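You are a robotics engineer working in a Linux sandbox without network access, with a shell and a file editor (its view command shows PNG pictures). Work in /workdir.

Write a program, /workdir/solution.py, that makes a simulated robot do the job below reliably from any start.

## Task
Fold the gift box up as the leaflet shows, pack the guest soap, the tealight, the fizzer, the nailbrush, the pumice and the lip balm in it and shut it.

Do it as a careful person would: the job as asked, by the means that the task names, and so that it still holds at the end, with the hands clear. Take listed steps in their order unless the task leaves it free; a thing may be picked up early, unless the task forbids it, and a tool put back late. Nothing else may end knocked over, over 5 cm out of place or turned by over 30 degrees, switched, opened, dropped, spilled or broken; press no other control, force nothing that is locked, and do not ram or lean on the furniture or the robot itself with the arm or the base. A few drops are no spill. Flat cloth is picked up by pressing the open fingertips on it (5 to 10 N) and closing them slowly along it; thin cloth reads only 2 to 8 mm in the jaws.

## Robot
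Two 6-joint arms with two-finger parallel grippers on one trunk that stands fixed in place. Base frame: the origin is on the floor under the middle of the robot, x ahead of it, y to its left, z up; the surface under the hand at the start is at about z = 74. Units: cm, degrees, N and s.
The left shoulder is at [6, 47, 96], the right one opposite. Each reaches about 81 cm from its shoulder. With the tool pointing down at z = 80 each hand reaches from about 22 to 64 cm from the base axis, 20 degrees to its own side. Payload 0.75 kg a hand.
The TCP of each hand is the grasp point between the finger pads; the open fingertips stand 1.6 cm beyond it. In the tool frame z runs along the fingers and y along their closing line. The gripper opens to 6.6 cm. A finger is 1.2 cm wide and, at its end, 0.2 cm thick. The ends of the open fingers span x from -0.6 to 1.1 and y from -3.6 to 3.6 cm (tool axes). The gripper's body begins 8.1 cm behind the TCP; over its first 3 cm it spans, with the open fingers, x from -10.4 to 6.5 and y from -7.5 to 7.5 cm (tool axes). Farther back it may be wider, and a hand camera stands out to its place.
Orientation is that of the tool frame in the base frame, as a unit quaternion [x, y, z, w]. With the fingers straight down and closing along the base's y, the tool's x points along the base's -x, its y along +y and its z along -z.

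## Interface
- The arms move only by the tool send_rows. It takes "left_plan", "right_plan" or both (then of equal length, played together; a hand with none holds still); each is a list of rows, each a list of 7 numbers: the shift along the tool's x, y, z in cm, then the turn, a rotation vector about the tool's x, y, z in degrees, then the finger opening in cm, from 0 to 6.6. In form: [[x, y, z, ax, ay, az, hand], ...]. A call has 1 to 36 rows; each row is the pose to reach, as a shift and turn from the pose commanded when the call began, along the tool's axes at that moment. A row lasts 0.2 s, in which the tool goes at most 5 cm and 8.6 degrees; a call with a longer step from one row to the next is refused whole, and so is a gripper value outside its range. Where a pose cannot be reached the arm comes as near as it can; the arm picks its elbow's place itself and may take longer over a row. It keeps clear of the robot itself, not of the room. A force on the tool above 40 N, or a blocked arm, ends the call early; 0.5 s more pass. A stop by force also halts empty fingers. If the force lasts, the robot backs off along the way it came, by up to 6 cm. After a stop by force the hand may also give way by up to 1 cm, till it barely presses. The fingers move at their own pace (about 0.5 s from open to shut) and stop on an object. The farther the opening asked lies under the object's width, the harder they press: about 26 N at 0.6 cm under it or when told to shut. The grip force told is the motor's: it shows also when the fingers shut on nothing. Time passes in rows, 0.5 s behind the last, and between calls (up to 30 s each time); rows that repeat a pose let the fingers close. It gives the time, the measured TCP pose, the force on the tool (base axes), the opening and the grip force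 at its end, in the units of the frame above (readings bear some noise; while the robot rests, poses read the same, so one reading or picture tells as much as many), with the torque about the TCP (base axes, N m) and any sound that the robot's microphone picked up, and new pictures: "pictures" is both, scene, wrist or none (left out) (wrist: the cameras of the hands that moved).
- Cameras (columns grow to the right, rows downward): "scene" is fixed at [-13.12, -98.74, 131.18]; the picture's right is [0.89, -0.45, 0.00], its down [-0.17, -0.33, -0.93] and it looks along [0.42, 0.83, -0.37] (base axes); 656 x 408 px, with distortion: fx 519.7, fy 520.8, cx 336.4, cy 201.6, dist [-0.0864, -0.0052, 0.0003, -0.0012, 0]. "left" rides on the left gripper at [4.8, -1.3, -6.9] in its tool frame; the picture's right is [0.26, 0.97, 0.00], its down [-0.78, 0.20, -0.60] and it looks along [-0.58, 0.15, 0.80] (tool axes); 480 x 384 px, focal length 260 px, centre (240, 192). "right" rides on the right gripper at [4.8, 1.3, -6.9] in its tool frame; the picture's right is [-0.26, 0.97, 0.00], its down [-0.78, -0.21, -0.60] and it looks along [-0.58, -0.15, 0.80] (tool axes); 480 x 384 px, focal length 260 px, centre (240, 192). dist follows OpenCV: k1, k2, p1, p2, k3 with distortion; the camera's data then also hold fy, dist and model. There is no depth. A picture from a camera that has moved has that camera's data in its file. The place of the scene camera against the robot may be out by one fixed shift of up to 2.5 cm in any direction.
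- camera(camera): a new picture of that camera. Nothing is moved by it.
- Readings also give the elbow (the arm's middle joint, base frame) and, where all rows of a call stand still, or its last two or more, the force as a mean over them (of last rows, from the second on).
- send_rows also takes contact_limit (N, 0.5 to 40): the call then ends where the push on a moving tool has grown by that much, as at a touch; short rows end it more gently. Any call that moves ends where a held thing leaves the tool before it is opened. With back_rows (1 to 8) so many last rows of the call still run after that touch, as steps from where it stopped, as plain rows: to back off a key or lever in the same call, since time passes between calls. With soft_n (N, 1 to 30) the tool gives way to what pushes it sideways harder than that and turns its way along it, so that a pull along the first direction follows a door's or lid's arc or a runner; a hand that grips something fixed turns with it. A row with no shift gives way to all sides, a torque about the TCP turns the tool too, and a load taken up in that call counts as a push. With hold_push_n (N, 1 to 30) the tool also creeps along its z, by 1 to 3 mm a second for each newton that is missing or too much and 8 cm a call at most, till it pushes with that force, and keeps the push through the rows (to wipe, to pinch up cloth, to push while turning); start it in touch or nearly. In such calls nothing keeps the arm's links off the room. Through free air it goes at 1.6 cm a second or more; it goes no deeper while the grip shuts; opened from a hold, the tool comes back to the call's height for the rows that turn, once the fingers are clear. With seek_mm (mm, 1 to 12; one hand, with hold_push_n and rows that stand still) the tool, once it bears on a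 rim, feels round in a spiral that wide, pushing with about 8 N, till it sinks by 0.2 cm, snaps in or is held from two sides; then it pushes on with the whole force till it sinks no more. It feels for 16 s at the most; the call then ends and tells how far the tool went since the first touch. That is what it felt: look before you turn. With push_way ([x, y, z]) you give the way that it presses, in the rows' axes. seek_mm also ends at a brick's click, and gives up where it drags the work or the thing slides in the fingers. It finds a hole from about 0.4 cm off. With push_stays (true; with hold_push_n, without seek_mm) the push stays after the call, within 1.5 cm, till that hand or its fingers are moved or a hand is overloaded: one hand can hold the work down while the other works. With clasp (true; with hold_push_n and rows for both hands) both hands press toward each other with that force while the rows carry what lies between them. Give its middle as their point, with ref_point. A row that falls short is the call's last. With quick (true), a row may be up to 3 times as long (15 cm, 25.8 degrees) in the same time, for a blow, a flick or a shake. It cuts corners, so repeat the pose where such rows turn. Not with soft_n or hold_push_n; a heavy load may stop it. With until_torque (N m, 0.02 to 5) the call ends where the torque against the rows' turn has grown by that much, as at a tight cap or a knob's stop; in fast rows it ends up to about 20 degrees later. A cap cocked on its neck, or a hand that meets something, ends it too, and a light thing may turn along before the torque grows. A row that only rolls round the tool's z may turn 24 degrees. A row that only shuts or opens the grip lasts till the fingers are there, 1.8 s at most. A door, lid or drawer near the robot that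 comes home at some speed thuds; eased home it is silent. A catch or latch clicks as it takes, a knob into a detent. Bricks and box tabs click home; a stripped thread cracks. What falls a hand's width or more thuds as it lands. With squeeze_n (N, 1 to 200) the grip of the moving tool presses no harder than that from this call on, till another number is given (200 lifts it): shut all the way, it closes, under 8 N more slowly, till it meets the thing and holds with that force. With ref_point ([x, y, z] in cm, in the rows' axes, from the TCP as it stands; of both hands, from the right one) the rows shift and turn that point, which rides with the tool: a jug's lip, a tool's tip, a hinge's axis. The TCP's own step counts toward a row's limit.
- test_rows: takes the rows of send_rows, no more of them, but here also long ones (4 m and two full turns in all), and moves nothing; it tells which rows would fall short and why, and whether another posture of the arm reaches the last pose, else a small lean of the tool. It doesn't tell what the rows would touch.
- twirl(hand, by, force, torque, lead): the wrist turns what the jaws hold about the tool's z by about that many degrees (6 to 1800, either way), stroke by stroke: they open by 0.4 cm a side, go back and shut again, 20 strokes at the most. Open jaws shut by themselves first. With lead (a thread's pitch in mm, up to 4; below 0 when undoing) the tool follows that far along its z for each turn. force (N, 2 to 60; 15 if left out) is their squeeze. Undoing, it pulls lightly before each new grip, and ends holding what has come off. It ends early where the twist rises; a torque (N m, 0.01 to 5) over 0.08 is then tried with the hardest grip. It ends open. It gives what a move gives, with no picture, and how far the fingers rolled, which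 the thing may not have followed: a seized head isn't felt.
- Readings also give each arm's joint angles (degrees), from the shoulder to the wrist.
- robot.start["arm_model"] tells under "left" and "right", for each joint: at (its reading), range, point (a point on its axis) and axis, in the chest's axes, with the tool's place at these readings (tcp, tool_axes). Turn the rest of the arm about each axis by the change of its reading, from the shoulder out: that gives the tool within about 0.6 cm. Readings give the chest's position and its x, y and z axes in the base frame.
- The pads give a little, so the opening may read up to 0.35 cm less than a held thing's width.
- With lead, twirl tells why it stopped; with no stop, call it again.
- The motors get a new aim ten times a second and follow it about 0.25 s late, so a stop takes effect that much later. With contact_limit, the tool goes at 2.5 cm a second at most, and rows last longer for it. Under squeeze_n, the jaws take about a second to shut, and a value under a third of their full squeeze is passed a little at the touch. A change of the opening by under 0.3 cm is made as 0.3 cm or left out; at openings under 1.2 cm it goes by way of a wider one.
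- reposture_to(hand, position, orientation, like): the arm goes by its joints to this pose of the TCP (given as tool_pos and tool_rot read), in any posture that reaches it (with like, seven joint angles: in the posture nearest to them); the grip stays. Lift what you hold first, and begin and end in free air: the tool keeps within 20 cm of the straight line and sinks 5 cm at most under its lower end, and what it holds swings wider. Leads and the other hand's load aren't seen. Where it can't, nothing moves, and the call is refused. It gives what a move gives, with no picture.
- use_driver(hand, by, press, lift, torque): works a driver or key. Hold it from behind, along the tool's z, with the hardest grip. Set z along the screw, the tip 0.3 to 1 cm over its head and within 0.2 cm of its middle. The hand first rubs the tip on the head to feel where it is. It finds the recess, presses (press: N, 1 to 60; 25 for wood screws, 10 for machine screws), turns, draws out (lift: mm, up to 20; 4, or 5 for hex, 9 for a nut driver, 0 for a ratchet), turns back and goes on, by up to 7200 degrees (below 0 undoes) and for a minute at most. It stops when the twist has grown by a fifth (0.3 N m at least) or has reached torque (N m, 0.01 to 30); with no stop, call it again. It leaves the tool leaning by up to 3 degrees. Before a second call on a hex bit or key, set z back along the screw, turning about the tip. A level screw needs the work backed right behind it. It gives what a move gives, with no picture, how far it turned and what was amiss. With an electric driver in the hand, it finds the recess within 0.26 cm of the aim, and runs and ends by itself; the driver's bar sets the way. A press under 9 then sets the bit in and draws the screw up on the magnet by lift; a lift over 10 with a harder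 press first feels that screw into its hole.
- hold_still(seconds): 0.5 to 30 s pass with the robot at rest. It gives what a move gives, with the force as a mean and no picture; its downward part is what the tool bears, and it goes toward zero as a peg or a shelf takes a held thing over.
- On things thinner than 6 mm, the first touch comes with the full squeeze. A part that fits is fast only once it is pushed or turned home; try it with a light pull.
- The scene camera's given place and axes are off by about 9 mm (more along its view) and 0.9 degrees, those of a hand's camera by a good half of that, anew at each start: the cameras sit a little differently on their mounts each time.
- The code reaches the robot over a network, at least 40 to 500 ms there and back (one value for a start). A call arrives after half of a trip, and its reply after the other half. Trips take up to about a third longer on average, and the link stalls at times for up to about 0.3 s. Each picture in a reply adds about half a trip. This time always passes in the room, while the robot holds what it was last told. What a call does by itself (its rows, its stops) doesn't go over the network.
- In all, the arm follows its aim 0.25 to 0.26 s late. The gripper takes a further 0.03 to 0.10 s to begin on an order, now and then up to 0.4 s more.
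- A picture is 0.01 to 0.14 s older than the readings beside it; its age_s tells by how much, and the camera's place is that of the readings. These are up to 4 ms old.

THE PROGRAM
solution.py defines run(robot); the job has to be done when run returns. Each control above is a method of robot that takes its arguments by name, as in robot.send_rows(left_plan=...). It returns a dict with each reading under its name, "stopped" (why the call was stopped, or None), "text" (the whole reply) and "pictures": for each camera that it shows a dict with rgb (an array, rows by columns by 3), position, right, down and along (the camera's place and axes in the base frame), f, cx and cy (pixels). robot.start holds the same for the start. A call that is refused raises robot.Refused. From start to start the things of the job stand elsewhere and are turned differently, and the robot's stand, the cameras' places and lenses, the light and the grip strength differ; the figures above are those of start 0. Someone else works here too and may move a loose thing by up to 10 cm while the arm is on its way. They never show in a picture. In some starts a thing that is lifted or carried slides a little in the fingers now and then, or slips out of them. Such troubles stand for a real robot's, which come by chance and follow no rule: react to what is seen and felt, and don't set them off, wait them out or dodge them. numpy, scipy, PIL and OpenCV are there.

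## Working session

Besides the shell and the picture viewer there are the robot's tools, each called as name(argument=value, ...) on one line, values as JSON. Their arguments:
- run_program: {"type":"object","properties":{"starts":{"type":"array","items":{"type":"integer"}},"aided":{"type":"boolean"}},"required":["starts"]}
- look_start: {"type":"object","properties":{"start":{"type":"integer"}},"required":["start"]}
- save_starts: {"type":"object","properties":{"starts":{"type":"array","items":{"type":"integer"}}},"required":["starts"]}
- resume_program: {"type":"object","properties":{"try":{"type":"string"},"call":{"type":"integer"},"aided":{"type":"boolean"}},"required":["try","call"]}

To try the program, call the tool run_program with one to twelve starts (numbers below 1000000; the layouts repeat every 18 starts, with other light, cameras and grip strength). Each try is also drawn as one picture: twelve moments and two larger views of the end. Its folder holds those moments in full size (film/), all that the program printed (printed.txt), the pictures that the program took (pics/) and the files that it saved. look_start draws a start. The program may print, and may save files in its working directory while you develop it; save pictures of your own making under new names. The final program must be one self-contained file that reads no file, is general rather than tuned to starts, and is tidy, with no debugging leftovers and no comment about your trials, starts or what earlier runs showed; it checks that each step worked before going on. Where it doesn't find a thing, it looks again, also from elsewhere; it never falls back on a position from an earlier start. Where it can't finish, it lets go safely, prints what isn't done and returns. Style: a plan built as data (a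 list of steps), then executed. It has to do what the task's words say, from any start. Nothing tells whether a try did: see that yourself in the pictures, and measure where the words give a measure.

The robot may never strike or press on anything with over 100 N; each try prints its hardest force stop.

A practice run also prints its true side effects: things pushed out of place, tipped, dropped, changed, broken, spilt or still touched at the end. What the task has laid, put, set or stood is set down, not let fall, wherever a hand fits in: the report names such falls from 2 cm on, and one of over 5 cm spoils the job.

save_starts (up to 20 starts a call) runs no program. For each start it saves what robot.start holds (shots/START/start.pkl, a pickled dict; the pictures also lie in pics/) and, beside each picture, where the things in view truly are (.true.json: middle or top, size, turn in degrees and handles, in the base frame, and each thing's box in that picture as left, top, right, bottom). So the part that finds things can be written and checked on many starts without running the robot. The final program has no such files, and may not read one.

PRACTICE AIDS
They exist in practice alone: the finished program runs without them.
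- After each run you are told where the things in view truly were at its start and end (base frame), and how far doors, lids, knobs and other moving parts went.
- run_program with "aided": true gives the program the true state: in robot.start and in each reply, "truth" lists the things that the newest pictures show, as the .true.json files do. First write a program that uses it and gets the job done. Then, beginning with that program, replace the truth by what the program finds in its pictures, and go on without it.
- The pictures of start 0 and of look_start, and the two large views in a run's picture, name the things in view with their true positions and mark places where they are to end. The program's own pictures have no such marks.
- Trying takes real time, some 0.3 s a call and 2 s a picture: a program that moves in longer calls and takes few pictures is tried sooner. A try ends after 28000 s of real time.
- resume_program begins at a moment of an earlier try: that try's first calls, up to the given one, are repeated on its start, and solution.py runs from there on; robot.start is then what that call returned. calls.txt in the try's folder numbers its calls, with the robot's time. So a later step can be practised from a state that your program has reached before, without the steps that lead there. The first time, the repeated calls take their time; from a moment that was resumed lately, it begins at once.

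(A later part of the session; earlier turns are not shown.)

run_program(starts=[74,75,76,77,78,79,80,81,82,83,84,85], aided=true)

```text
start 74: the program ran to its end; ended at 1212 s after 462 calls; force stops 0; side effects: gift balm was dropped, not set down; lip balm was let fall 7 cm into its place; picture: runs/065_start74/film.png
truly, at the start (base frame, cm): gift box middle [44.0, -4.9, 74.1], turned 172.0 degrees; guest soap middle [44.0, 30.3, 74.9], turned -146.0 degrees; gift box inside top [44.0, -5.1, 74.3], turned 172.0 degrees; tealight middle [43.7, 20.1, 74.8], turned 145.0 degrees; fizzer middle [55.6, 30.8, 74.9], turned -121.0 degrees; nailbrush middle [61.4, -27.0, 74.9], turned 167.0 degrees; pumice middle [54.0, -47.4, 74.9], turned -47.0 degrees; lip balm middle [44.0, -40.2, 74.9], turned 29.0 degrees; gift box right front ear middle [34.0, 6.6, 74.1], turned to -0.0 degrees (shut 90.0, open 0.0); gift box inner wall middle [46.1, 10.0, 74.1], turned to 0.0 degrees (shut 90.0, open 0.0); gift box wall top middle [45.8, 7.4, 74.1], turned to -0.0 degrees (shut 90.0, open 0.0); gift box front wall middle [45.4, 4.8, 74.1], turned to -0.0 degrees (shut 90.0, open 0.0); gift box right lid wing middle [30.9, -22.6, 74.1], turned to 0.0 degrees (shut 90.0, open 0.0); gift box lid middle [41.4, -23.8, 74.1], turned to 0.0 degrees (shut 90.0, open 0.0); gift box right side middle [32.6, -3.3, 74.1], turned to 0.0 degrees (shut 90.0, open 0.0); gift box right back ear middle [31.3, -12.9, 74.1], turned to 0.0 degrees (shut 90.0, open 0.0)
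truly, at the end (base frame, cm): gift box middle [37.4, -6.8, 74.1], turned -176.0 degrees; guest soap middle [42.1, -9.7, 75.2], turned -93.0 degrees; gift box inside top [37.4, -7.0, 74.3], turned -176.0 degrees; tealight middle [31.7, -3.0, 75.1], turned 86.0 degrees; fizzer middle [36.2, -4.4, 75.2], turned -58.0 degrees; nailbrush middle [37.3, -9.9, 75.2], turned 93.0 degrees; pumice middle [32.7, -10.4, 75.2], turned 93.0 degrees; lip balm middle [41.7, -3.6, 75.2], turned -130.0 degrees; gift box back wall middle [37.9, -14.3, 76.5], turned to 87.4 degrees (shut 90.0, open 0.0); gift box left back ear middle [44.4, -13.5, 76.5], turned to 89.4 degrees (shut 90.0, open 0.0); gift box right back ear middle [31.4, -14.3, 76.5], turned to 89.4 degrees (shut 90.0, open 0.0); gift box lid middle [37.5, -7.5, 78.6], turned to 94.9 degrees (shut 90.0, open 0.0); gift box left lid wing middle [46.2, -6.8, 76.8], turned to 89.1 degrees (shut 90.0, open 0.0); gift box left side middle [46.6, -6.3, 76.5], turned to 89.7 degrees (shut 90.0, open 0.0); gift box right lid wing middle [28.7, -7.9, 76.8], turned to 88.0 degrees (shut 90.0, open 0.0); gift box right side middle [28.3, -7.4, 76.5], turned to 89.7 degrees (shut 90.0, open 0.0)
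truly, parts that move: gift box right front ear turns from 90 (shut) to 0 (open) degrees: -0 at the start, -78.9 to 164.3 on the way, 89.6 at the end; gift box inner wall turns from 90 (shut) to 0 (open) degrees: 0 at the start, -1.2 to 101.3 on the way, 95.5 at the end; gift box wall top turns from 90 (shut) to 0 (open) degrees: -0 at the start, -1.5 to 98.7 on the way, 83.5 at the end; gift box front wall turns from 90 (shut) to 0 (open) degrees: -0 at the start, -0 to 90.8 on the way, 89.4 at the end; gift box right lid wing turns from 90 (shut) to 0 (open) degrees: 0 at the start, 0 to 172 on the way, 88 at the end; gift box lid turns from 90 (shut) to 0 (open) degrees: 0 at the start, -4 to 94.9 on the way, 94.9 at the end; gift box right side turns from 90 (shut) to 0 (open) degrees: 0 at the start, 0 to 161.4 on the way, 89.7 at the end; gift box right back ear turns from 90 (shut) to 0 (open) degrees: 0 at the start, -78.9 to 167.1 on the way, 89.4 at the end
356 pack the fizzer: TEST drop 0.60.
367 pack the fizzer: the fizzer is not in the fingers.
408 pack the pumice: TEST drop 0.00.
429 pack the lip balm: TEST drop 1.00.
reached step 18, call 462, t 1212, real 3906

start 75: the program ran to its end; ended at 1353 s after 493 calls; force stops 1, the hardest at 40 N; side effects: none; picture: runs/065_start75/film.png
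truly, at the start (base frame, cm): gift box middle [42.8, 4.8, 74.1], turned 164.0 degrees; guest soap middle [36.6, 38.4, 74.9], turned -63.0 degrees; gift box inside top [42.7, 4.7, 74.3], turned 164.0 degrees; tealight middle [35.7, 29.9, 74.8], turned 30.0 degrees; fizzer middle [47.4, 38.9, 74.9], turned -8.0 degrees; nailbrush middle [60.4, -45.5, 74.9], turned 103.0 degrees; pumice middle [45.9, -40.6, 74.9], turned 53.0 degrees; lip balm middle [37.7, -33.1, 74.9], turned -5.0 degrees; gift box right lid wing middle [27.3, -10.7, 74.1], turned to 0.0 degrees (shut 90.0, open 0.0); gift box right side middle [31.7, 8.1, 74.1], turned to 0.0 degrees (shut 90.0, open 0.0); gift box right back ear middle [29.0, -1.2, 74.1], turned to 0.0 degrees (shut 90.0, open 0.0); gift box lid middle [37.4, -13.4, 74.1], turned to 0.0 degrees (shut 90.0, open 0.0); gift box lid flap middle [34.9, -21.9, 74.1], turned to 0.0 degrees (shut 90.0, open 0.0); gift box right front ear middle [34.6, 17.7, 74.1], turned to -0.0 degrees (shut 90.0, open 0.0); gift box back wall middle [40.0, -4.5, 74.1], turned to -0.0 degrees (shut 90.0, open 0.0); gift box front wall middle [45.5, 14.2, 74.1], turned to -0.0 degrees (shut 90.0, open 0.0)
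truly, at the end (base frame, cm): gift box middle [34.9, 1.4, 74.1], turned 162.0 degrees; guest soap middle [38.0, -3.1, 75.2], turned -107.0 degrees; gift box inside top [34.8, 1.3, 74.3], turned 162.0 degrees; tealight middle [30.5, 5.3, 75.1], turned -17.0 degrees; fizzer middle [34.6, 4.3, 75.2], turned -73.0 degrees; nailbrush middle [33.8, -1.1, 75.2], turned -107.0 degrees; pumice middle [29.0, -0.1, 75.2], turned 73.0 degrees; lip balm middle [39.6, 2.7, 75.2], turned 126.0 degrees; gift box wall top middle [37.1, 8.2, 78.9], turned to 81.5 degrees (shut 90.0, open 0.0); gift box front wall middle [37.2, 8.5, 76.5], turned to 89.4 degrees (shut 90.0, open 0.0); gift box inner wall middle [37.0, 7.8, 76.6], turned to 97.6 degrees (shut 90.0, open 0.0); gift box lid flap middle [36.8, 7.4, 76.3], turned to 84.4 degrees (shut 90.0, open 0.0); gift box left back ear middle [38.9, -7.3, 76.5], turned to 89.4 degrees (shut 90.0, open 0.0); gift box back wall middle [32.5, -5.7, 76.5], turned to 87.5 degrees (shut 90.0, open 0.0); gift box lid middle [34.7, 0.8, 78.5], turned to 95.2 degrees (shut 90.0, open 0.0); gift box left lid wing middle [43.0, -1.7, 76.7], turned to 90.2 degrees (shut 90.0, open 0.0)
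truly, parts that move: gift box right lid wing turns from 90 (shut) to 0 (open) degrees: 0 at the start, 0 to 172 on the way, 89.3 at the end; gift box right side turns from 90 (shut) to 0 (open) degrees: 0 at the start, 0 to 161.7 on the way, 90.2 at the end; gift box right back ear turns from 90 (shut) to 0 (open) degrees: 0 at the start, -78.9 to 164.9 on the way, 89.4 at the end; gift box lid turns from 90 (shut) to 0 (open) degrees: 0 at the start, -2.4 to 95.2 on the way, 95.2 at the end; gift box lid flap turns from 90 (shut) to 0 (open) degrees: 0 at the start, 0 to 124.6 on the way, 84.4 at the end; gift box right front ear turns from 90 (shut) to 0 (open) degrees: -0 at the start, -78.9 to 165.4 on the way, 89.6 at the end; gift box back wall turns from 90 (shut) to 0 (open) degrees: -0 at the start, -0.6 to 90.5 on the way, 87.5 at the end; gift box front wall turns from 90 (shut) to 0 (open) degrees: -0 at the start, -0 to 90.7 on the way, 89.4 at the end
222 fold the far wing of the lid: stopped in row 12 (left hand): the force on the tool passed its limit at 40 N (t
376 pack the guest soap: TEST drop 0.35.
397 pack the tealight: TEST drop 0.00.
439 pack the pumice: TEST drop 0.60.
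reached step 18, call 493, t 1353, real 4213

start 76: the program ran to its end; ended at 1469 s after 551 calls; force stops 0; side effects: gift pumice was dropped, not set down; pumice was let fall 21 cm into its place; picture: runs/065_start76/film.png
truly, at the start (base frame, cm): gift box middle [48.7, -5.1, 74.1], turned -174.0 degrees; guest soap middle [62.9, 22.5, 74.9], turned 46.0 degrees; gift box inside top [48.7, -5.2, 74.3], turned -174.0 degrees; tealight middle [66.6, 14.6, 74.8], turned -96.0 degrees; fizzer middle [43.8, 25.6, 74.9], turned 82.0 degrees; nailbrush middle [58.7, -47.1, 74.9], turned 85.0 degrees; pumice middle [43.1, -41.0, 74.9], turned 12.0 degrees; lip balm middle [49.7, -43.4, 74.9], turned -87.0 degrees; gift box right lid wing middle [40.2, -25.3, 74.1], turned to 0.0 degrees (shut 90.0, open 0.0); gift box lid flap middle [51.4, -32.7, 74.1], turned to 0.0 degrees (shut 90.0, open 0.0); gift box lid middle [50.6, -24.0, 74.1], turned to 0.0 degrees (shut 90.0, open 0.0); gift box right front ear middle [36.3, 3.8, 74.1], turned to -0.0 degrees (shut 90.0, open 0.0); gift box right back ear middle [38.2, -15.9, 74.1], turned to 0.0 degrees (shut 90.0, open 0.0); gift box back wall middle [49.7, -14.8, 74.1], turned to -0.0 degrees (shut 90.0, open 0.0); gift box right side middle [37.2, -6.2, 74.1], turned to 0.0 degrees (shut 90.0, open 0.0); gift box wall top middle [47.5, 7.3, 74.1], turned to -0.0 degrees (shut 90.0, open 0.0)
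truly, at the end (base frame, cm): gift box middle [43.0, -4.3, 74.1], turned -177.0 degrees; guest soap middle [47.7, -7.5, 75.2], turned -89.0 degrees; gift box inside top [43.0, -4.4, 74.3], turned -177.0 degrees; tealight middle [37.1, -2.1, 75.1], turned 102.0 degrees; fizzer middle [41.2, -0.8, 75.2], turned -67.0 degrees; nailbrush middle [42.7, -5.5, 75.2], turned -87.0 degrees; pumice middle [42.4, -9.9, 75.2], turned 3.0 degrees; lip balm middle [46.7, -1.1, 75.2], turned 96.0 degrees; gift box back wall middle [43.4, -11.8, 76.5], turned to 87.5 degrees (shut 90.0, open 0.0); gift box right back ear middle [36.9, -11.7, 76.5], turned to 89.4 degrees (shut 90.0, open 0.0); gift box left back ear middle [49.9, -11.0, 76.5], turned to 89.4 degrees (shut 90.0, open 0.0); gift box lid middle [43.0, -5.0, 78.5], turned to 95.2 degrees (shut 90.0, open 0.0); gift box wall top middle [42.6, 2.8, 78.9], turned to 80.6 degrees (shut 90.0, open 0.0); gift box right lid wing middle [34.3, -5.2, 76.7], turned to 89.7 degrees (shut 90.0, open 0.0); gift box right side middle [33.9, -4.8, 76.5], turned to 90.2 degrees (shut 90.0, open 0.0); gift box front wall middle [42.6, 3.2, 76.5], turned to 89.5 degrees (shut 90.0, open 0.0)
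truly, parts that move: gift box right lid wing turns from 90 (shut) to 0 (open) degrees: 0 at the start, -0.1 to 172 on the way, 89.7 at the end; gift box lid flap turns from 90 (shut) to 0 (open) degrees: 0 at the start, 0 to 128.2 on the way, 84.4 at the end; gift box lid turns from 90 (shut) to 0 (open) degrees: 0 at the start, -0.7 to 95.2 on the way, 95.2 at the end; gift box right front ear turns from 90 (shut) to 0 (open) degrees: -0 at the start, -78.9 to 170 on the way, 89.6 at the end; gift box right back ear turns from 90 (shut) to 0 (open) degrees: 0 at the start, -78.9 to 164.6 on the way, 89.4 at the end; gift box back wall turns from 90 (shut) to 0 (open) degrees: -0 at the start, -1.9 to 90.6 on the way, 87.5 at the end; gift box right side turns from 90 (shut) to 0 (open) degrees: 0 at the start, -0.1 to 161.9 on the way, 90.2 at the end; gift box wall top turns from 90 (shut) to 0 (open) degrees: -0 at the start, -0.4 to 99 on the way, 80.6 at the end
399 pack the tealight: TEST drop 0.00.
441 pack the pumice: TEST drop 0.75.
491 pack the pumice: the pumice does not lie still.
509 pack the pumice: the pumice does not lie still.
reached step 18, call 551, t 1468, real 4356

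start 77: the program ran to its end; ended at 1238 s after 467 calls; force stops 0; side effects: gift light was dropped, not set down; tealight was let fall 8 cm into its place; picture: runs/065_start77/film.png
truly, at the start (base frame, cm): gift box middle [35.9, 0.7, 74.1], turned -166.0 degrees; guest soap middle [31.9, 25.0, 74.9], turned 123.0 degrees; gift box inside top [36.0, 0.5, 74.3], turned -166.0 degrees; tealight middle [41.6, 26.9, 74.8], turned -153.0 degrees; fizzer middle [54.6, 26.5, 74.9], turned 27.0 degrees; nailbrush middle [63.1, -43.4, 74.9], turned -1.0 degrees; pumice middle [54.2, -31.5, 74.9], turned -18.0 degrees; lip balm middle [29.9, -33.2, 74.9], turned 54.0 degrees; gift box right lid wing middle [30.4, -20.6, 74.1], turned to 0.0 degrees (shut 90.0, open 0.0); gift box lid middle [40.5, -17.8, 74.1], turned to 0.0 degrees (shut 90.0, open 0.0); gift box lid flap middle [42.6, -26.3, 74.1], turned to 0.0 degrees (shut 90.0, open 0.0); gift box back wall middle [38.3, -8.8, 74.1], turned to -0.0 degrees (shut 90.0, open 0.0); gift box left lid wing middle [50.8, -15.5, 74.1], turned to 0.0 degrees (shut 90.0, open 0.0); gift box front wall middle [33.6, 10.2, 74.1], turned to -0.0 degrees (shut 90.0, open 0.0); gift box wall top middle [32.9, 12.8, 74.1], turned to -0.0 degrees (shut 90.0, open 0.0); gift box inner wall middle [32.3, 15.4, 74.1], turned to 0.0 degrees (shut 90.0, open 0.0)
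truly, at the end (base frame, cm): gift box middle [35.2, -9.6, 74.1], turned -180.0 degrees; guest soap middle [39.8, -11.7, 75.2], turned -90.0 degrees; gift box inside top [35.2, -9.8, 74.3], turned -180.0 degrees; tealight middle [29.8, -7.0, 75.1], turned -131.0 degrees; fizzer middle [34.0, -6.8, 75.2], turned -157.0 degrees; nailbrush middle [35.1, -12.7, 75.2], turned 90.0 degrees; pumice middle [30.5, -12.9, 75.2], turned -91.0 degrees; lip balm middle [29.9, -33.2, 74.9], turned 54.0 degrees; gift box lid flap middle [35.3, -29.0, 89.2], turned to 65.2 degrees (shut 90.0, open 0.0); gift box left lid wing middle [43.8, -24.1, 83.6], turned to 93.5 degrees (shut 90.0, open 0.0); gift box lid middle [35.3, -25.3, 82.3], turned to 11.6 degrees (shut 90.0, open 0.0); gift box right lid wing middle [26.5, -24.1, 83.6], turned to 89.4 degrees (shut 90.0, open 0.0); gift box left back ear middle [41.7, -16.9, 76.5], turned to 86.8 degrees (shut 90.0, open 0.0); gift box back wall middle [35.3, -18.9, 75.6], turned to 37.6 degrees (shut 90.0, open 0.0); gift box right back ear middle [28.8, -16.8, 76.5], turned to 88.0 degrees (shut 90.0, open 0.0); gift box left side middle [44.4, -9.6, 76.5], turned to 90.8 degrees (shut 90.0, open 0.0)
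truly, parts that move: gift box right lid wing turns from 90 (shut) to 0 (open) degrees: 0 at the start, 0 to 172 on the way, 89.4 at the end; gift box lid turns from 90 (shut) to 0 (open) degrees: 0 at the start, -3.5 to 33 on the way, 11.6 at the end; gift box lid flap turns from 90 (shut) to 0 (open) degrees: 0 at the start, 0 to 122.1 on the way, 65.2 at the end; gift box back wall turns from 90 (shut) to 0 (open) degrees: -0 at the start, -0.3 to 90.6 on the way, 37.6 at the end; gift box left lid wing turns from 90 (shut) to 0 (open) degrees: 0 at the start, 0 to 172 on the way, 93.5 at the end; gift box front wall turns from 90 (shut) to 0 (open) degrees: -0 at the start, -0 to 90.6 on the way, 89.5 at the end; gift box wall top turns from 90 (shut) to 0 (open) degrees: -0 at the start, -1.5 to 98.7 on the way, 79.9 at the end; gift box inner wall turns from 90 (shut) to 0 (open) degrees: 0 at the start, -1.1 to 109.8 on the way, 99.1 at the end
444 pack the lip balm: the lip balm is not in the fingers.
451 pack the lip balm: the lip balm is not in the fingers.
458 pack the lip balm: the lip balm is not in the fingers.
465 pack the lip balm: the lip balm is not in the fingers.
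reached step 16, call 467, t 1238, real 3690

start 78: the program ran to its end; ended at 1183 s after 471 calls; force stops 0; side effects: gift light was dropped, not set down; gift balm was dropped, not set down; tealight was let fall 8 cm into its place; lip balm was let fall 6 cm into its place; picture: runs/065_start78/film.png
truly, at the start (base frame, cm): gift box middle [43.5, -3.2, 74.1], turned 159.0 degrees; guest soap middle [43.2, 35.1, 74.9], turned -23.0 degrees; gift box inside top [43.4, -3.4, 74.3], turned 159.0 degrees; tealight middle [37.2, 26.5, 74.8], turned -85.0 degrees; fizzer middle [47.0, 23.7, 74.9], turned -148.0 degrees; nailbrush middle [53.0, -27.4, 74.9], turned -34.0 degrees; pumice middle [50.1, -41.0, 74.9], turned -28.0 degrees; lip balm middle [25.8, -35.6, 74.9], turned 25.0 degrees; gift box lid middle [36.7, -21.0, 74.1], turned to 0.0 degrees (shut 90.0, open 0.0); gift box back wall middle [40.0, -12.4, 74.1], turned to -0.0 degrees (shut 90.0, open 0.0); gift box left lid wing middle [46.4, -25.0, 74.1], turned to 0.0 degrees (shut 90.0, open 0.0); gift box right lid wing middle [26.8, -17.6, 74.1], turned to 0.0 degrees (shut 90.0, open 0.0); gift box lid flap middle [33.6, -29.3, 74.1], turned to 0.0 degrees (shut 90.0, open 0.0); gift box left back ear middle [50.8, -16.4, 74.1], turned to 0.0 degrees (shut 90.0, open 0.0); gift box right back ear middle [29.3, -8.2, 74.1], turned to 0.0 degrees (shut 90.0, open 0.0); gift box left side middle [54.3, -7.3, 74.1], turned to 0.0 degrees (shut 90.0, open 0.0)
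truly, at the end (base frame, cm): gift box middle [38.5, -5.4, 74.1], turned -178.0 degrees; guest soap middle [43.2, -8.1, 75.2], turned 92.0 degrees; gift box inside top [38.5, -5.6, 74.3], turned -178.0 degrees; tealight middle [33.0, -3.2, 75.1], turned -108.0 degrees; fizzer middle [37.0, -3.2, 75.2], turned 79.0 degrees; nailbrush middle [38.6, -8.5, 75.2], turned 93.0 degrees; pumice middle [33.8, -8.8, 75.2], turned -88.0 degrees; lip balm middle [42.3, -1.1, 75.2], turned -100.0 degrees; gift box back wall middle [38.8, -12.9, 76.5], turned to 87.6 degrees (shut 90.0, open 0.0); gift box left back ear middle [45.3, -12.3, 76.4], turned to 89.5 degrees (shut 90.0, open 0.0); gift box right back ear middle [32.3, -12.8, 76.5], turned to 89.4 degrees (shut 90.0, open 0.0); gift box lid middle [38.6, -6.1, 78.5], turned to 95.1 degrees (shut 90.0, open 0.0); gift box left lid wing middle [47.3, -5.6, 76.7], turned to 90.0 degrees (shut 90.0, open 0.0); gift box left side middle [47.6, -5.1, 76.5], turned to 91.4 degrees (shut 90.0, open 0.0); gift box right lid wing middle [29.9, -6.3, 76.7], turned to 90.0 degrees (shut 90.0, open 0.0); gift box right side middle [29.4, -5.8, 76.5], turned to 89.7 degrees (shut 90.0, open 0.0)
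truly, parts that move: gift box lid turns from 90 (shut) to 0 (open) degrees: 0 at the start, -0.6 to 95.1 on the way, 95.1 at the end; gift box back wall turns from 90 (shut) to 0 (open) degrees: -0 at the start, -0.2 to 90.6 on the way, 87.6 at the end; gift box left lid wing turns from 90 (shut) to 0 (open) degrees: 0 at the start, 0 to 172 on the way, 90 at the end; gift box right lid wing turns from 90 (shut) to 0 (open) degrees: 0 at the start, 0 to 172 on the way, 90 at the end; gift box lid flap turns from 90 (shut) to 0 (open) degrees: 0 at the start, 0 to 124.5 on the way, 84.6 at the end; gift box left back ear turns from 90 (shut) to 0 (open) degrees: 0 at the start, -78.7 to 172 on the way, 89.5 at the end; gift box right back ear turns from 90 (shut) to 0 (open) degrees: 0 at the start, -78.9 to 167.5 on the way, 89.4 at the end; gift box left side turns from 90 (shut) to 0 (open) degrees: 0 at the start, 0 to 161 on the way, 91.4 at the end
362 pack the fizzer: TEST drop 0.35.
412 pack the lip balm: TEST drop 0.75.
454 shut the lid: the lid does not stay shut.
464 shut the lid: the lid does not stay shut.
reached step 18, call 471, t 1182, real 3810

start 79: the program ran to its end; ended at 1263 s after 526 calls; force stops 0; side effects: gift balm was dropped, not set down; gift light was dropped, not set down; tealight was let fall 8 cm into its place; picture: runs/065_start79/film.png
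truly, at the start (base frame, cm): gift box middle [42.9, -10.2, 74.1], turned -169.0 degrees; guest soap middle [48.2, 33.7, 74.9], turned -3.0 degrees; gift box inside top [42.9, -10.4, 74.3], turned -169.0 degrees; tealight middle [28.0, 13.8, 74.8], turned -135.0 degrees; fizzer middle [54.6, 21.5, 74.9], turned -2.0 degrees; nailbrush middle [58.4, -49.4, 74.9], turned 61.0 degrees; pumice middle [34.9, -50.9, 74.9], turned -84.0 degrees; lip balm middle [27.6, -30.3, 74.9], turned 52.0 degrees; gift box lid middle [46.6, -28.9, 74.1], turned to 0.0 degrees (shut 90.0, open 0.0); gift box right lid wing middle [36.4, -31.2, 74.1], turned to 0.0 degrees (shut 90.0, open 0.0); gift box back wall middle [44.8, -19.8, 74.1], turned to -0.0 degrees (shut 90.0, open 0.0); gift box right back ear middle [33.5, -22.0, 74.1], turned to 0.0 degrees (shut 90.0, open 0.0); gift box inner wall middle [39.9, 4.6, 74.1], turned to 0.0 degrees (shut 90.0, open 0.0); gift box wall top middle [40.4, 2.0, 74.1], turned to -0.0 degrees (shut 90.0, open 0.0); gift box front wall middle [40.9, -0.6, 74.1], turned to -0.0 degrees (shut 90.0, open 0.0); gift box lid flap middle [48.4, -37.5, 74.1], turned to 0.0 degrees (shut 90.0, open 0.0)
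truly, at the end (base frame, cm): gift box middle [36.8, -5.3, 74.1], turned 179.0 degrees; guest soap middle [41.2, -8.4, 75.2], turned 89.0 degrees; gift box inside top [36.8, -5.5, 74.3], turned 179.0 degrees; tealight middle [31.5, -3.0, 75.1], turned 24.0 degrees; fizzer middle [35.7, -2.6, 75.2], turned -126.0 degrees; nailbrush middle [36.4, -7.4, 75.2], turned -91.0 degrees; pumice middle [31.9, -8.4, 75.2], turned -91.0 degrees; lip balm middle [31.4, -40.3, 76.0], turned 33.0 degrees; gift box lid flap middle [36.4, -25.0, 88.9], turned to 61.9 degrees (shut 90.0, open 0.0); gift box left lid wing middle [45.2, -20.3, 83.2], turned to 90.1 degrees (shut 90.0, open 0.0); gift box lid middle [36.4, -21.3, 81.8], turned to 19.7 degrees (shut 90.0, open 0.0); gift box right lid wing middle [27.8, -19.9, 83.2], turned to 89.6 degrees (shut 90.0, open 0.0); gift box left back ear middle [43.1, -12.8, 76.5], turned to 84.2 degrees (shut 90.0, open 0.0); gift box back wall middle [36.6, -14.8, 75.3], turned to 30.3 degrees (shut 90.0, open 0.0); gift box right back ear middle [30.1, -12.3, 76.5], turned to 89.2 degrees (shut 90.0, open 0.0); gift box left side middle [45.9, -5.5, 76.5], turned to 89.7 degrees (shut 90.0, open 0.0)
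truly, parts that move: gift box lid turns from 90 (shut) to 0 (open) degrees: 0 at the start, -0.7 to 46.9 on the way, 19.7 at the end; gift box right lid wing turns from 90 (shut) to 0 (open) degrees: 0 at the start, 0 to 172 on the way, 89.6 at the end; gift box back wall turns from 90 (shut) to 0 (open) degrees: -0 at the start, -0 to 81.2 on the way, 30.3 at the end; gift box right back ear turns from 90 (shut) to 0 (open) degrees: 0 at the start, -78.9 to 170 on the way, 89.2 at the end; gift box inner wall turns from 90 (shut) to 0 (open) degrees: 0 at the start, -0.7 to 109.3 on the way, 98.7 at the end; gift box wall top turns from 90 (shut) to 0 (open) degrees: -0 at the start, -1.1 to 98.5 on the way, 80.3 at the end; gift box front wall turns from 90 (shut) to 0 (open) degrees: -0 at the start, -0 to 90.8 on the way, 89.5 at the end; gift box lid flap turns from 90 (shut) to 0 (open) degrees: 0 at the start, 0 to 119.5 on the way, 61.9 at the end
466 pack the lip balm: the lip balm is not found.
483 pack the lip balm: the lip balm is not found.
500 pack the lip balm: the lip balm is not found.
524 pack the lip balm: the lip balm is not in the fingers.
reached step 16, call 526, t 1263, real 3751

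start 80: the program ran to its end; ended at 1318 s after 485 calls; force stops 0; side effects: gift brush was dropped, not set down; nailbrush was let fall 19 cm into its place; picture: runs/065_start80/film.png
truly, at the start (base frame, cm): gift box middle [37.6, 5.9, 74.1], turned 166.0 degrees; guest soap middle [27.7, 30.7, 74.9], turned 89.0 degrees; gift box inside top [37.5, 5.7, 74.3], turned 166.0 degrees; tealight middle [36.4, 30.5, 74.8], turned -51.0 degrees; fizzer middle [48.4, 28.8, 74.9], turned 172.0 degrees; nailbrush middle [30.0, -31.1, 74.9], turned -46.0 degrees; pumice middle [45.1, -37.0, 74.9], turned 58.0 degrees; lip balm middle [53.5, -43.9, 74.9], turned 80.0 degrees; gift box front wall middle [39.9, 15.4, 74.1], turned to -0.0 degrees (shut 90.0, open 0.0); gift box right side middle [26.4, 8.6, 74.1], turned to 0.0 degrees (shut 90.0, open 0.0); gift box right front ear middle [28.8, 18.3, 74.1], turned to -0.0 degrees (shut 90.0, open 0.0); gift box wall top middle [40.5, 18.0, 74.1], turned to -0.0 degrees (shut 90.0, open 0.0); gift box inner wall middle [41.2, 20.6, 74.1], turned to 0.0 degrees (shut 90.0, open 0.0); gift box right lid wing middle [22.8, -10.4, 74.1], turned to 0.0 degrees (shut 90.0, open 0.0); gift box lid middle [33.1, -12.6, 74.1], turned to 0.0 degrees (shut 90.0, open 0.0); gift box lid flap middle [31.0, -21.1, 74.1], turned to 0.0 degrees (shut 90.0, open 0.0)
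truly, at the end (base frame, cm): gift box middle [37.0, 2.6, 74.1], turned 160.0 degrees; guest soap middle [40.2, -1.2, 75.2], turned 71.0 degrees; gift box inside top [37.0, 2.4, 74.3], turned 160.0 degrees; tealight middle [32.3, 6.9, 75.1], turned -103.0 degrees; fizzer middle [36.8, 5.2, 75.2], turned 109.0 degrees; nailbrush middle [35.5, -4.6, 76.1], turned -48.0 degrees; pumice middle [45.1, -37.0, 74.9], turned 58.0 degrees; lip balm middle [53.5, -43.9, 74.9], turned 80.0 degrees; gift box lid flap middle [30.2, -16.3, 88.6], turned to 68.2 degrees (shut 90.0, open 0.0); gift box left lid wing middle [40.0, -14.4, 83.3], turned to 92.8 degrees (shut 90.0, open 0.0); gift box lid middle [31.6, -12.5, 81.9], turned to 10.7 degrees (shut 90.0, open 0.0); gift box wall top middle [39.4, 9.2, 78.9], turned to 80.5 degrees (shut 90.0, open 0.0); gift box right lid wing middle [23.7, -8.5, 83.3], turned to 89.6 degrees (shut 90.0, open 0.0); gift box front wall middle [39.6, 9.6, 76.5], turned to 89.5 degrees (shut 90.0, open 0.0); gift box inner wall middle [39.3, 8.9, 76.7], turned to 98.5 degrees (shut 90.0, open 0.0); gift box left back ear middle [40.7, -6.2, 76.5], turned to 91.4 degrees (shut 90.0, open 0.0)
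truly, parts that move: gift box front wall turns from 90 (shut) to 0 (open) degrees: -0 at the start, -0 to 90.6 on the way, 89.5 at the end; gift box right side turns from 90 (shut) to 0 (open) degrees: 0 at the start, 0 to 161.3 on the way, 91 at the end; gift box right front ear turns from 90 (shut) to 0 (open) degrees: -0 at the start, -78.9 to 164.9 on the way, 89.6 at the end; gift box wall top turns from 90 (shut) to 0 (open) degrees: -0 at the start, -1.3 to 98.5 on the way, 80.5 at the end; gift box inner wall turns from 90 (shut) to 0 (open) degrees: 0 at the start, -1 to 100.2 on the way, 98.5 at the end; gift box right lid wing turns from 90 (shut) to 0 (open) degrees: 0 at the start, 0 to 172 on the way, 89.6 at the end; gift box lid turns from 90 (shut) to 0 (open) degrees: 0 at the start, -0.4 to 32.4 on the way, 10.7 at the end; gift box lid flap turns from 90 (shut) to 0 (open) degrees: 0 at the start, 0 to 125.6 on the way, 68.2 at the end
465 pack the nailbrush: no way is found to move the nailbrush.
473 pack the nailbrush: the nailbrush does not lie still.
477 pack the nailbrush: no way is found to move the nailbrush.
484 pack the nailbrush: no way is found to move the nailbrush.
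reached step 14, call 485, t 1318, real 3913

start 81: the program ran to its end; ended at 1382 s after 537 calls; force stops 0; side effects: gift brush was dropped, not set down; gift balm was dropped, not set down; nailbrush was let fall 8 cm into its place; lip balm was let fall 7 cm into its place; picture: runs/065_start81/film.png
truly, at the start (base frame, cm): gift box middle [44.5, -4.4, 74.1], turned 3.0 degrees; guest soap middle [66.4, 21.3, 74.9], turned 10.0 degrees; gift box inside top [44.5, -4.3, 74.3], turned 3.0 degrees; tealight middle [25.5, 22.1, 74.8], turned 41.0 degrees; fizzer middle [30.2, 35.8, 74.9], turned -24.0 degrees; nailbrush middle [48.7, -41.5, 74.9], turned -21.0 degrees; pumice middle [46.7, -35.0, 74.9], turned 10.0 degrees; lip balm middle [56.9, -35.1, 74.9], turned 30.0 degrees; gift box left front ear middle [33.6, -15.1, 74.1], turned to -0.0 degrees (shut 90.0, open 0.0); gift box left lid wing middle [32.9, 14.3, 74.1], turned to 0.0 degrees (shut 90.0, open 0.0); gift box left side middle [33.0, -5.1, 74.1], turned to 0.0 degrees (shut 90.0, open 0.0); gift box left back ear middle [32.4, 4.6, 74.1], turned to 0.0 degrees (shut 90.0, open 0.0); gift box front wall middle [45.0, -14.2, 74.1], turned to -0.0 degrees (shut 90.0, open 0.0); gift box wall top middle [45.2, -16.9, 74.1], turned to -0.0 degrees (shut 90.0, open 0.0); gift box inner wall middle [45.3, -19.5, 74.1], turned to 0.0 degrees (shut 90.0, open 0.0); gift box lid middle [43.4, 14.6, 74.1], turned to 0.0 degrees (shut 90.0, open 0.0)
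truly, at the end (base frame, cm): gift box middle [38.5, -2.1, 74.1], turned -15.0 degrees; guest soap middle [40.5, 2.0, 75.2], turned -89.0 degrees; gift box inside top [38.6, -1.9, 74.3], turned -15.0 degrees; tealight middle [45.3, -4.5, 75.1], turned -139.0 degrees; fizzer middle [41.2, -5.5, 75.2], turned 95.0 degrees; nailbrush middle [45.6, 0.1, 75.2], turned -13.0 degrees; pumice middle [45.8, -0.1, 77.1], turned -114.0 degrees; lip balm middle [44.1, -8.2, 75.2], turned -12.0 degrees; gift box lid flap middle [44.4, 19.5, 86.4], turned to 62.4 degrees (shut 90.0, open 0.0); gift box left lid wing middle [34.4, 15.9, 82.0], turned to 90.0 degrees (shut 90.0, open 0.0); gift box lid middle [43.0, 14.5, 80.4], turned to 9.5 degrees (shut 90.0, open 0.0); gift box right lid wing middle [51.1, 11.4, 82.0], turned to 92.5 degrees (shut 90.0, open 0.0); gift box wall top middle [36.7, -8.9, 78.9], turned to 80.3 degrees (shut 90.0, open 0.0); gift box right front ear middle [42.7, -10.6, 76.6], turned to 89.6 degrees (shut 90.0, open 0.0); gift box front wall middle [36.6, -9.2, 76.5], turned to 89.5 degrees (shut 90.0, open 0.0); gift box inner wall middle [36.8, -8.6, 76.7], turned to 98.7 degrees (shut 90.0, open 0.0)
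truly, parts that move: gift box left front ear turns from 90 (shut) to 0 (open) degrees: -0 at the start, -77.4 to 168.3 on the way, 88.7 at the end; gift box left lid wing turns from 90 (shut) to 0 (open) degrees: 0 at the start, 0 to 172 on the way, 90 at the end; gift box left side turns from 90 (shut) to 0 (open) degrees: 0 at the start, 0 to 160.6 on the way, 91.2 at the end; gift box left back ear turns from 90 (shut) to 0 (open) degrees: 0 at the start, -77.4 to 167.2 on the way, 87.1 at the end; gift box front wall turns from 90 (shut) to 0 (open) degrees: -0 at the start, -0 to 90.8 on the way, 89.5 at the end; gift box wall top turns from 90 (shut) to 0 (open) degrees: -0 at the start, -0.2 to 98.8 on the way, 80.3 at the end; gift box inner wall turns from 90 (shut) to 0 (open) degrees: 0 at the start, 0 to 109.7 on the way, 98.7 at the end; gift box lid turns from 90 (shut) to 0 (open) degrees: 0 at the start, -0.7 to 31.5 on the way, 9.5 at the end
504 pack the lip balm: the lip balm is not in the fingers.
513 pack the lip balm: the lip balm is not in the fingers.
525 pack the lip balm: the lip balm is not in the fingers.
534 pack the lip balm: stopped in row 4 (left hand): the held thing left the tool; the commanded pose is now the m
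reached step 16, call 537, t 1382, real 4299

start 82: the program ran to its end; ended at 1191 s after 452 calls; force stops 0; side effects: gift brush was dropped, not set down; nailbrush was let fall 8 cm into its place; picture: runs/065_start82/film.png
truly, at the start (base frame, cm): gift box middle [33.7, -1.3, 74.1], turned -160.0 degrees; guest soap middle [29.0, 24.0, 74.9], turned 144.0 degrees; gift box inside top [33.7, -1.5, 74.3], turned -160.0 degrees; tealight middle [40.0, 23.4, 74.8], turned 177.0 degrees; fizzer middle [46.4, 22.3, 74.9], turned -63.0 degrees; nailbrush middle [34.4, -38.4, 74.9], turned -28.0 degrees; pumice middle [53.2, -33.5, 74.9], turned -71.0 degrees; lip balm middle [44.8, -44.4, 74.9], turned -175.0 degrees; gift box front wall middle [30.4, 7.9, 74.1], turned to -0.0 degrees (shut 90.0, open 0.0); gift box wall top middle [29.5, 10.4, 74.1], turned to -0.0 degrees (shut 90.0, open 0.0); gift box left front ear middle [41.1, 11.9, 74.1], turned to -0.0 degrees (shut 90.0, open 0.0); gift box inner wall middle [28.6, 12.9, 74.1], turned to 0.0 degrees (shut 90.0, open 0.0); gift box lid flap middle [43.1, -27.5, 74.1], turned to 0.0 degrees (shut 90.0, open 0.0); gift box left side middle [44.5, 2.5, 74.1], turned to 0.0 degrees (shut 90.0, open 0.0); gift box lid middle [40.1, -19.3, 74.1], turned to 0.0 degrees (shut 90.0, open 0.0); gift box right front ear middle [19.5, 4.2, 74.1], turned to -0.0 degrees (shut 90.0, open 0.0)
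truly, at the end (base frame, cm): gift box middle [38.0, -7.1, 74.1], turned -176.0 degrees; guest soap middle [43.0, -9.2, 75.2], turned -88.0 degrees; gift box inside top [38.1, -7.2, 74.3], turned -176.0 degrees; tealight middle [32.4, -4.6, 75.1], turned 151.0 degrees; fizzer middle [36.8, -4.9, 75.2], turned 37.0 degrees; nailbrush middle [38.1, -10.3, 75.2], turned 93.0 degrees; pumice middle [33.2, -10.5, 75.2], turned 95.0 degrees; lip balm middle [42.2, -3.8, 75.2], turned -68.0 degrees; gift box back wall middle [38.5, -14.6, 76.5], turned to 87.5 degrees (shut 90.0, open 0.0); gift box left back ear middle [45.0, -13.8, 76.5], turned to 89.4 degrees (shut 90.0, open 0.0); gift box right back ear middle [32.0, -14.6, 76.5], turned to 89.6 degrees (shut 90.0, open 0.0); gift box lid middle [38.1, -7.8, 78.5], turned to 95.2 degrees (shut 90.0, open 0.0); gift box left lid wing middle [46.7, -7.0, 76.7], turned to 91.8 degrees (shut 90.0, open 0.0); gift box left side middle [47.2, -6.5, 76.5], turned to 90.6 degrees (shut 90.0, open 0.0); gift box right lid wing middle [29.4, -8.1, 76.7], turned to 90.4 degrees (shut 90.0, open 0.0); gift box right side middle [28.9, -7.6, 76.5], turned to 89.7 degrees (shut 90.0, open 0.0)
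truly, parts that move: gift box front wall turns from 90 (shut) to 0 (open) degrees: -0 at the start, -0 to 90.7 on the way, 89.5 at the end; gift box wall top turns from 90 (shut) to 0 (open) degrees: -0 at the start, -1.4 to 99 on the way, 80.6 at the end; gift box left front ear turns from 90 (shut) to 0 (open) degrees: -0 at the start, -77.3 to 165 on the way, 89.6 at the end; gift box inner wall turns from 90 (shut) to 0 (open) degrees: 0 at the start, -1 to 108.6 on the way, 98.5 at the end; gift box lid flap turns from 90 (shut) to 0 (open) degrees: 0 at the start, 0 to 119.3 on the way, 84.4 at the end; gift box left side turns from 90 (shut) to 0 (open) degrees: 0 at the start, 0 to 160.5 on the way, 90.6 at the end; gift box lid turns from 90 (shut) to 0 (open) degrees: 0 at the start, -0.9 to 95.2 on the way, 95.2 at the end; gift box right front ear turns from 90 (shut) to 0 (open) degrees: -0 at the start, -78.9 to 165.2 on the way, 89.6 at the end
356 pack the fizzer: TEST drop 0.35.
386 pack the nailbrush: TEST drop 1.00.
418 pack the lip balm: TEST drop 0.75.
reached step 18, call 452, t 1191, real 3717

start 83: the program ran to its end; ended at 1271 s after 465 calls; force stops 0; side effects: gift light was dropped, not set down; tealight was let fall 7 cm into its place; picture: runs/065_start83/film.png
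truly, at the start (base frame, cm): gift box middle [40.6, -0.1, 74.1], turned -154.0 degrees; guest soap middle [36.4, 24.0, 74.9], turned 142.0 degrees; gift box inside top [40.6, -0.3, 74.3], turned -154.0 degrees; tealight middle [47.5, 29.8, 74.8], turned 31.0 degrees; fizzer middle [37.1, 36.1, 74.9], turned 37.0 degrees; nailbrush middle [40.8, -44.1, 74.9], turned 126.0 degrees; pumice middle [48.2, -37.9, 74.9], turned 135.0 degrees; lip balm middle [35.6, -31.2, 74.9], turned -57.0 degrees; gift box inner wall middle [34.0, 13.5, 74.1], turned to 0.0 degrees (shut 90.0, open 0.0); gift box wall top middle [35.1, 11.1, 74.1], turned to -0.0 degrees (shut 90.0, open 0.0); gift box front wall middle [36.3, 8.7, 74.1], turned to -0.0 degrees (shut 90.0, open 0.0); gift box right front ear middle [25.9, 3.8, 74.1], turned to -0.0 degrees (shut 90.0, open 0.0); gift box left front ear middle [46.5, 13.9, 74.1], turned to -0.0 degrees (shut 90.0, open 0.0); gift box right lid wing middle [39.6, -22.1, 74.1], turned to 0.0 degrees (shut 90.0, open 0.0); gift box right back ear middle [34.5, -13.9, 74.1], turned to 0.0 degrees (shut 90.0, open 0.0); gift box right side middle [30.2, -5.2, 74.1], turned to 0.0 degrees (shut 90.0, open 0.0)
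truly, at the end (base frame, cm): gift box middle [36.5, 7.5, 74.1], turned -179.0 degrees; tealight middle [44.3, 19.3, 75.9], turned 24.0 degrees; fizzer middle [37.1, 36.1, 74.9], turned 37.0 degrees; nailbrush middle [40.8, -44.1, 74.9], turned 126.0 degrees; pumice middle [48.2, -37.9, 74.9], turned 135.0 degrees; lip balm middle [34.6, -31.8, 74.9], turned -43.0 degrees; gift box lid flap middle [36.7, -12.3, 88.9], turned to 65.9 degrees (shut 90.0, open 0.0); gift box wall top middle [36.4, 14.6, 78.9], turned to 80.2 degrees (shut 90.0, open 0.0); gift box lid middle [36.7, -8.4, 82.1], turned to 10.1 degrees (shut 90.0, open 0.0); gift box front wall middle [36.4, 14.9, 76.5], turned to 89.5 degrees (shut 90.0, open 0.0); gift box inner wall middle [36.4, 14.2, 76.7], turned to 98.8 degrees (shut 90.0, open 0.0); gift box right lid wing middle [27.9, -7.4, 83.5], turned to 89.5 degrees (shut 90.0, open 0.0); gift box right side middle [27.4, 7.4, 76.5], turned to 91.5 degrees (shut 90.0, open 0.0)
truly, parts that move: gift box inner wall turns from 90 (shut) to 0 (open) degrees: 0 at the start, 0 to 109.9 on the way, 98.8 at the end; gift box wall top turns from 90 (shut) to 0 (open) degrees: -0 at the start, -0 to 98.8 on the way, 80.2 at the end; gift box front wall turns from 90 (shut) to 0 (open) degrees: -0 at the start, -4.3 to 90.9 on the way, 89.5 at the end; gift box right front ear turns from 90 (shut) to 0 (open) degrees: -0 at the start, -78.9 to 172 on the way, 89.6 at the end; gift box left front ear turns from 90 (shut) to 0 (open) degrees: -0 at the start, -78.3 to 148 on the way, 89.6 at the end; gift box right lid wing turns from 90 (shut) to 0 (open) degrees: 0 at the start, 0 to 172 on the way, 89.5 at the end; gift box right back ear turns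 from 90 (shut) to 0 (open) degrees: 0 at the start, -78.9 to 172 on the way, 91.8 at the end; gift box right side turns from 90 (shut) to 0 (open) degrees: 0 at the start, 0 to 161.7 on the way, 91.5 at the end
416 pack the tealight: the tealight is not found.
432 pack the tealight: the tealight is not found.
448 pack the tealight: the tealight is not found.
464 pack the tealight: the tealight is not found.
reached step 12, call 465, t 1271, real 3919

start 84: the program ran to its end; ended at 1233 s after 463 calls; force stops 0; side effects: gift light was dropped, not set down; tealight was let fall 5 cm into its place; picture: runs/065_start84/film.png
truly, at the start (base frame, cm): gift box middle [43.9, 0.7, 74.1], turned 27.0 degrees; guest soap middle [59.8, 27.6, 74.9], turned -12.0 degrees; gift box inside top [43.8, 0.9, 74.3], turned 27.0 degrees; tealight middle [47.8, 32.7, 74.8], turned -120.0 degrees; fizzer middle [40.1, 36.8, 74.9], turned 67.0 degrees; nailbrush middle [47.6, -35.4, 74.9], turned -120.0 degrees; pumice middle [34.0, -40.3, 74.9], turned 164.0 degrees; lip balm middle [36.2, -29.7, 74.9], turned 48.0 degrees; gift box lid middle [35.3, 17.7, 74.1], turned to 0.0 degrees (shut 90.0, open 0.0); gift box lid flap middle [31.4, 25.6, 74.1], turned to 0.0 degrees (shut 90.0, open 0.0); gift box right lid wing middle [44.6, 22.7, 74.1], turned to 0.0 degrees (shut 90.0, open 0.0); gift box back wall middle [39.5, 9.4, 74.1], turned to -0.0 degrees (shut 90.0, open 0.0); gift box left lid wing middle [25.8, 13.2, 74.1], turned to 0.0 degrees (shut 90.0, open 0.0); gift box right back ear middle [49.8, 14.6, 74.1], turned to 0.0 degrees (shut 90.0, open 0.0); gift box left back ear middle [29.3, 4.2, 74.1], turned to 0.0 degrees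 (shut 90.0, open 0.0); gift box left front ear middle [38.1, -13.4, 74.1], turned to -0.0 degrees (shut 90.0, open 0.0)
truly, at the end (base frame, cm): gift box wall top middle [37.1, -15.3, 78.9], turned to 81.0 degrees (shut 90.0, open 0.0); gift box front wall middle [37.1, -15.6, 76.5], turned to 89.5 degrees (shut 90.0, open 0.0); gift box inner wall middle [37.1, -14.9, 76.6], turned to 98.0 degrees (shut 90.0, open 0.0); gift box lid flap middle [37.2, -14.4, 76.5], turned to 85.4 degrees (shut 90.0, open 0.0); gift box lid middle [37.3, -7.4, 78.6], turned to 94.2 degrees (shut 90.0, open 0.0); gift box right side middle [46.4, -8.3, 76.5], turned to 90.8 degrees (shut 90.0, open 0.0); gift box left side middle [28.1, -8.0, 76.5], turned to 91.0 degrees (shut 90.0, open 0.0)
truly, parts that move: gift box lid turns from 90 (shut) to 0 (open) degrees: 0 at the start, -1.5 to 94.2 on the way, 94.2 at the end; gift box lid flap turns from 90 (shut) to 0 (open) degrees: 0 at the start, 0 to 125.8 on the way, 85.4 at the end; gift box right lid wing turns from 90 (shut) to 0 (open) degrees: 0 at the start, 0 to 172 on the way, 92.8 at the end; gift box back wall turns from 90 (shut) to 0 (open) degrees: -0 at the start, -0.4 to 90.6 on the way, 87.4 at the end; gift box left lid wing turns from 90 (shut) to 0 (open) degrees: 0 at the start, 0 to 172 on the way, 89 at the end; gift box right back ear turns from 90 (shut) to 0 (open) degrees: 0 at the start, -78.1 to 162.6 on the way, 89.4 at the end; gift box left back ear turns from 90 (shut) to 0 (open) degrees: 0 at the start, -78.9 to 172 on the way, 89.5 at the end; gift box left front ear turns from 90 (shut) to 0 (open) degrees: -0 at the start, -78.9 to 166.4 on the way, 89.6 at the end
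356 pack the tealight: TEST drop 1.00.
376 pack the fizzer: TEST drop 0.75.
430 pack the lip balm: TEST drop 0.88.
reached step 18, call 463, t 1233, real 3871

start 85: the program ran to its end; ended at 1362 s after 563 calls; force stops 0; side effects: gift brush was dropped, not set down; gift pumice was dropped, not set down; nailbrush was let fall 8 cm into its place; pumice was let fall 17 cm into its place; picture: runs/065_start85/film.png
truly, at the start (base frame, cm): gift box middle [47.9, 3.4, 74.1], turned 160.0 degrees; guest soap middle [40.4, 25.6, 74.9], turned -45.0 degrees; gift box inside top [47.8, 3.2, 74.3], turned 160.0 degrees; tealight middle [42.7, 32.4, 74.8], turned 81.0 degrees; fizzer middle [59.2, 23.1, 74.9], turned 1.0 degrees; nailbrush middle [66.3, -44.6, 74.9], turned 17.0 degrees; pumice middle [68.4, -20.2, 74.9], turned 47.0 degrees; lip balm middle [66.2, -36.1, 74.9], turned 142.0 degrees; gift box right side middle [37.1, 7.3, 74.1], turned to 0.0 degrees (shut 90.0, open 0.0); gift box right back ear middle [33.7, -1.8, 74.1], turned to 0.0 degrees (shut 90.0, open 0.0); gift box right front ear middle [40.5, 16.7, 74.1], turned to -0.0 degrees (shut 90.0, open 0.0); gift box right lid wing middle [31.4, -11.2, 74.1], turned to 0.0 degrees (shut 90.0, open 0.0); gift box back wall middle [44.5, -5.8, 74.1], turned to -0.0 degrees (shut 90.0, open 0.0); gift box front wall middle [51.2, 12.6, 74.1], turned to -0.0 degrees (shut 90.0, open 0.0); gift box wall top middle [52.1, 15.1, 74.1], turned to -0.0 degrees (shut 90.0, open 0.0); gift box inner wall middle [53.1, 17.6, 74.1], turned to 0.0 degrees (shut 90.0, open 0.0)
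truly, at the end (base frame, cm): gift box middle [39.6, -4.6, 74.1], turned -169.0 degrees; guest soap middle [44.6, -6.4, 75.2], turned 100.0 degrees; gift box inside top [39.6, -4.7, 74.3], turned -169.0 degrees; tealight middle [33.5, -3.4, 75.1], turned 60.0 degrees; fizzer middle [37.6, -2.6, 75.2], turned 177.0 degrees; nailbrush middle [39.8, -7.3, 75.2], turned 98.0 degrees; pumice middle [41.0, -13.1, 75.9], turned 103.0 degrees; lip balm middle [66.2, -36.1, 74.9], turned 142.0 degrees; gift box lid flap middle [44.6, -30.4, 78.3], turned to 62.5 degrees (shut 90.0, open 0.0); gift box right lid wing middle [34.2, -24.9, 77.1], turned to 75.6 degrees (shut 90.0, open 0.0); gift box lid middle [43.2, -23.2, 75.4], turned to 7.6 degrees (shut 90.0, open 0.0); gift box left lid wing middle [51.6, -21.6, 77.2], turned to 95.6 degrees (shut 90.0, open 0.0); gift box right back ear middle [34.6, -12.8, 76.5], turned to 89.1 degrees (shut 90.0, open 0.0); gift box back wall middle [41.4, -14.2, 74.2], turned to 1.5 degrees (shut 90.0, open 0.0); gift box left back ear middle [47.5, -10.7, 76.5], turned to 79.7 degrees (shut 90.0, open 0.0); gift box wall top middle [38.3, 2.4, 78.9], turned to 80.0 degrees (shut 90.0, open 0.0)
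truly, parts that move: gift box right side turns from 90 (shut) to 0 (open) degrees: 0 at the start, 0 to 161.4 on the way, 90.5 at the end; gift box right back ear turns from 90 (shut) to 0 (open) degrees: 0 at the start, -78.9 to 169.3 on the way, 89.1 at the end; gift box right front ear turns from 90 (shut) to 0 (open) degrees: -0 at the start, -78.9 to 171.3 on the way, 89.6 at the end; gift box right lid wing turns from 90 (shut) to 0 (open) degrees: 0 at the start, 0 to 172 on the way, 75.6 at the end; gift box back wall turns from 90 (shut) to 0 (open) degrees: -0 at the start, -0.1 to 90.6 on the way, 1.5 at the end; gift box front wall turns from 90 (shut) to 0 (open) degrees: -0 at the start, -0 to 91.3 on the way, 89.5 at the end; gift box wall top turns from 90 (shut) to 0 (open) degrees: -0 at the start, -0 to 98.4 on the way, 80 at the end; gift box inner wall turns from 90 (shut) to 0 (open) degrees: 0 at the start, 0 to 109.9 on the way, 99 at the end
520 pack the pumice: the pumice is not in the fingers.
542 pack the pumice: the pumice is not in the fingers.
552 pack the pumice: the pumice is not in the fingers.
561 pack the pumice: the pumice is not in the fingers.
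reached step 15, call 563, t 1362, real 4077
```

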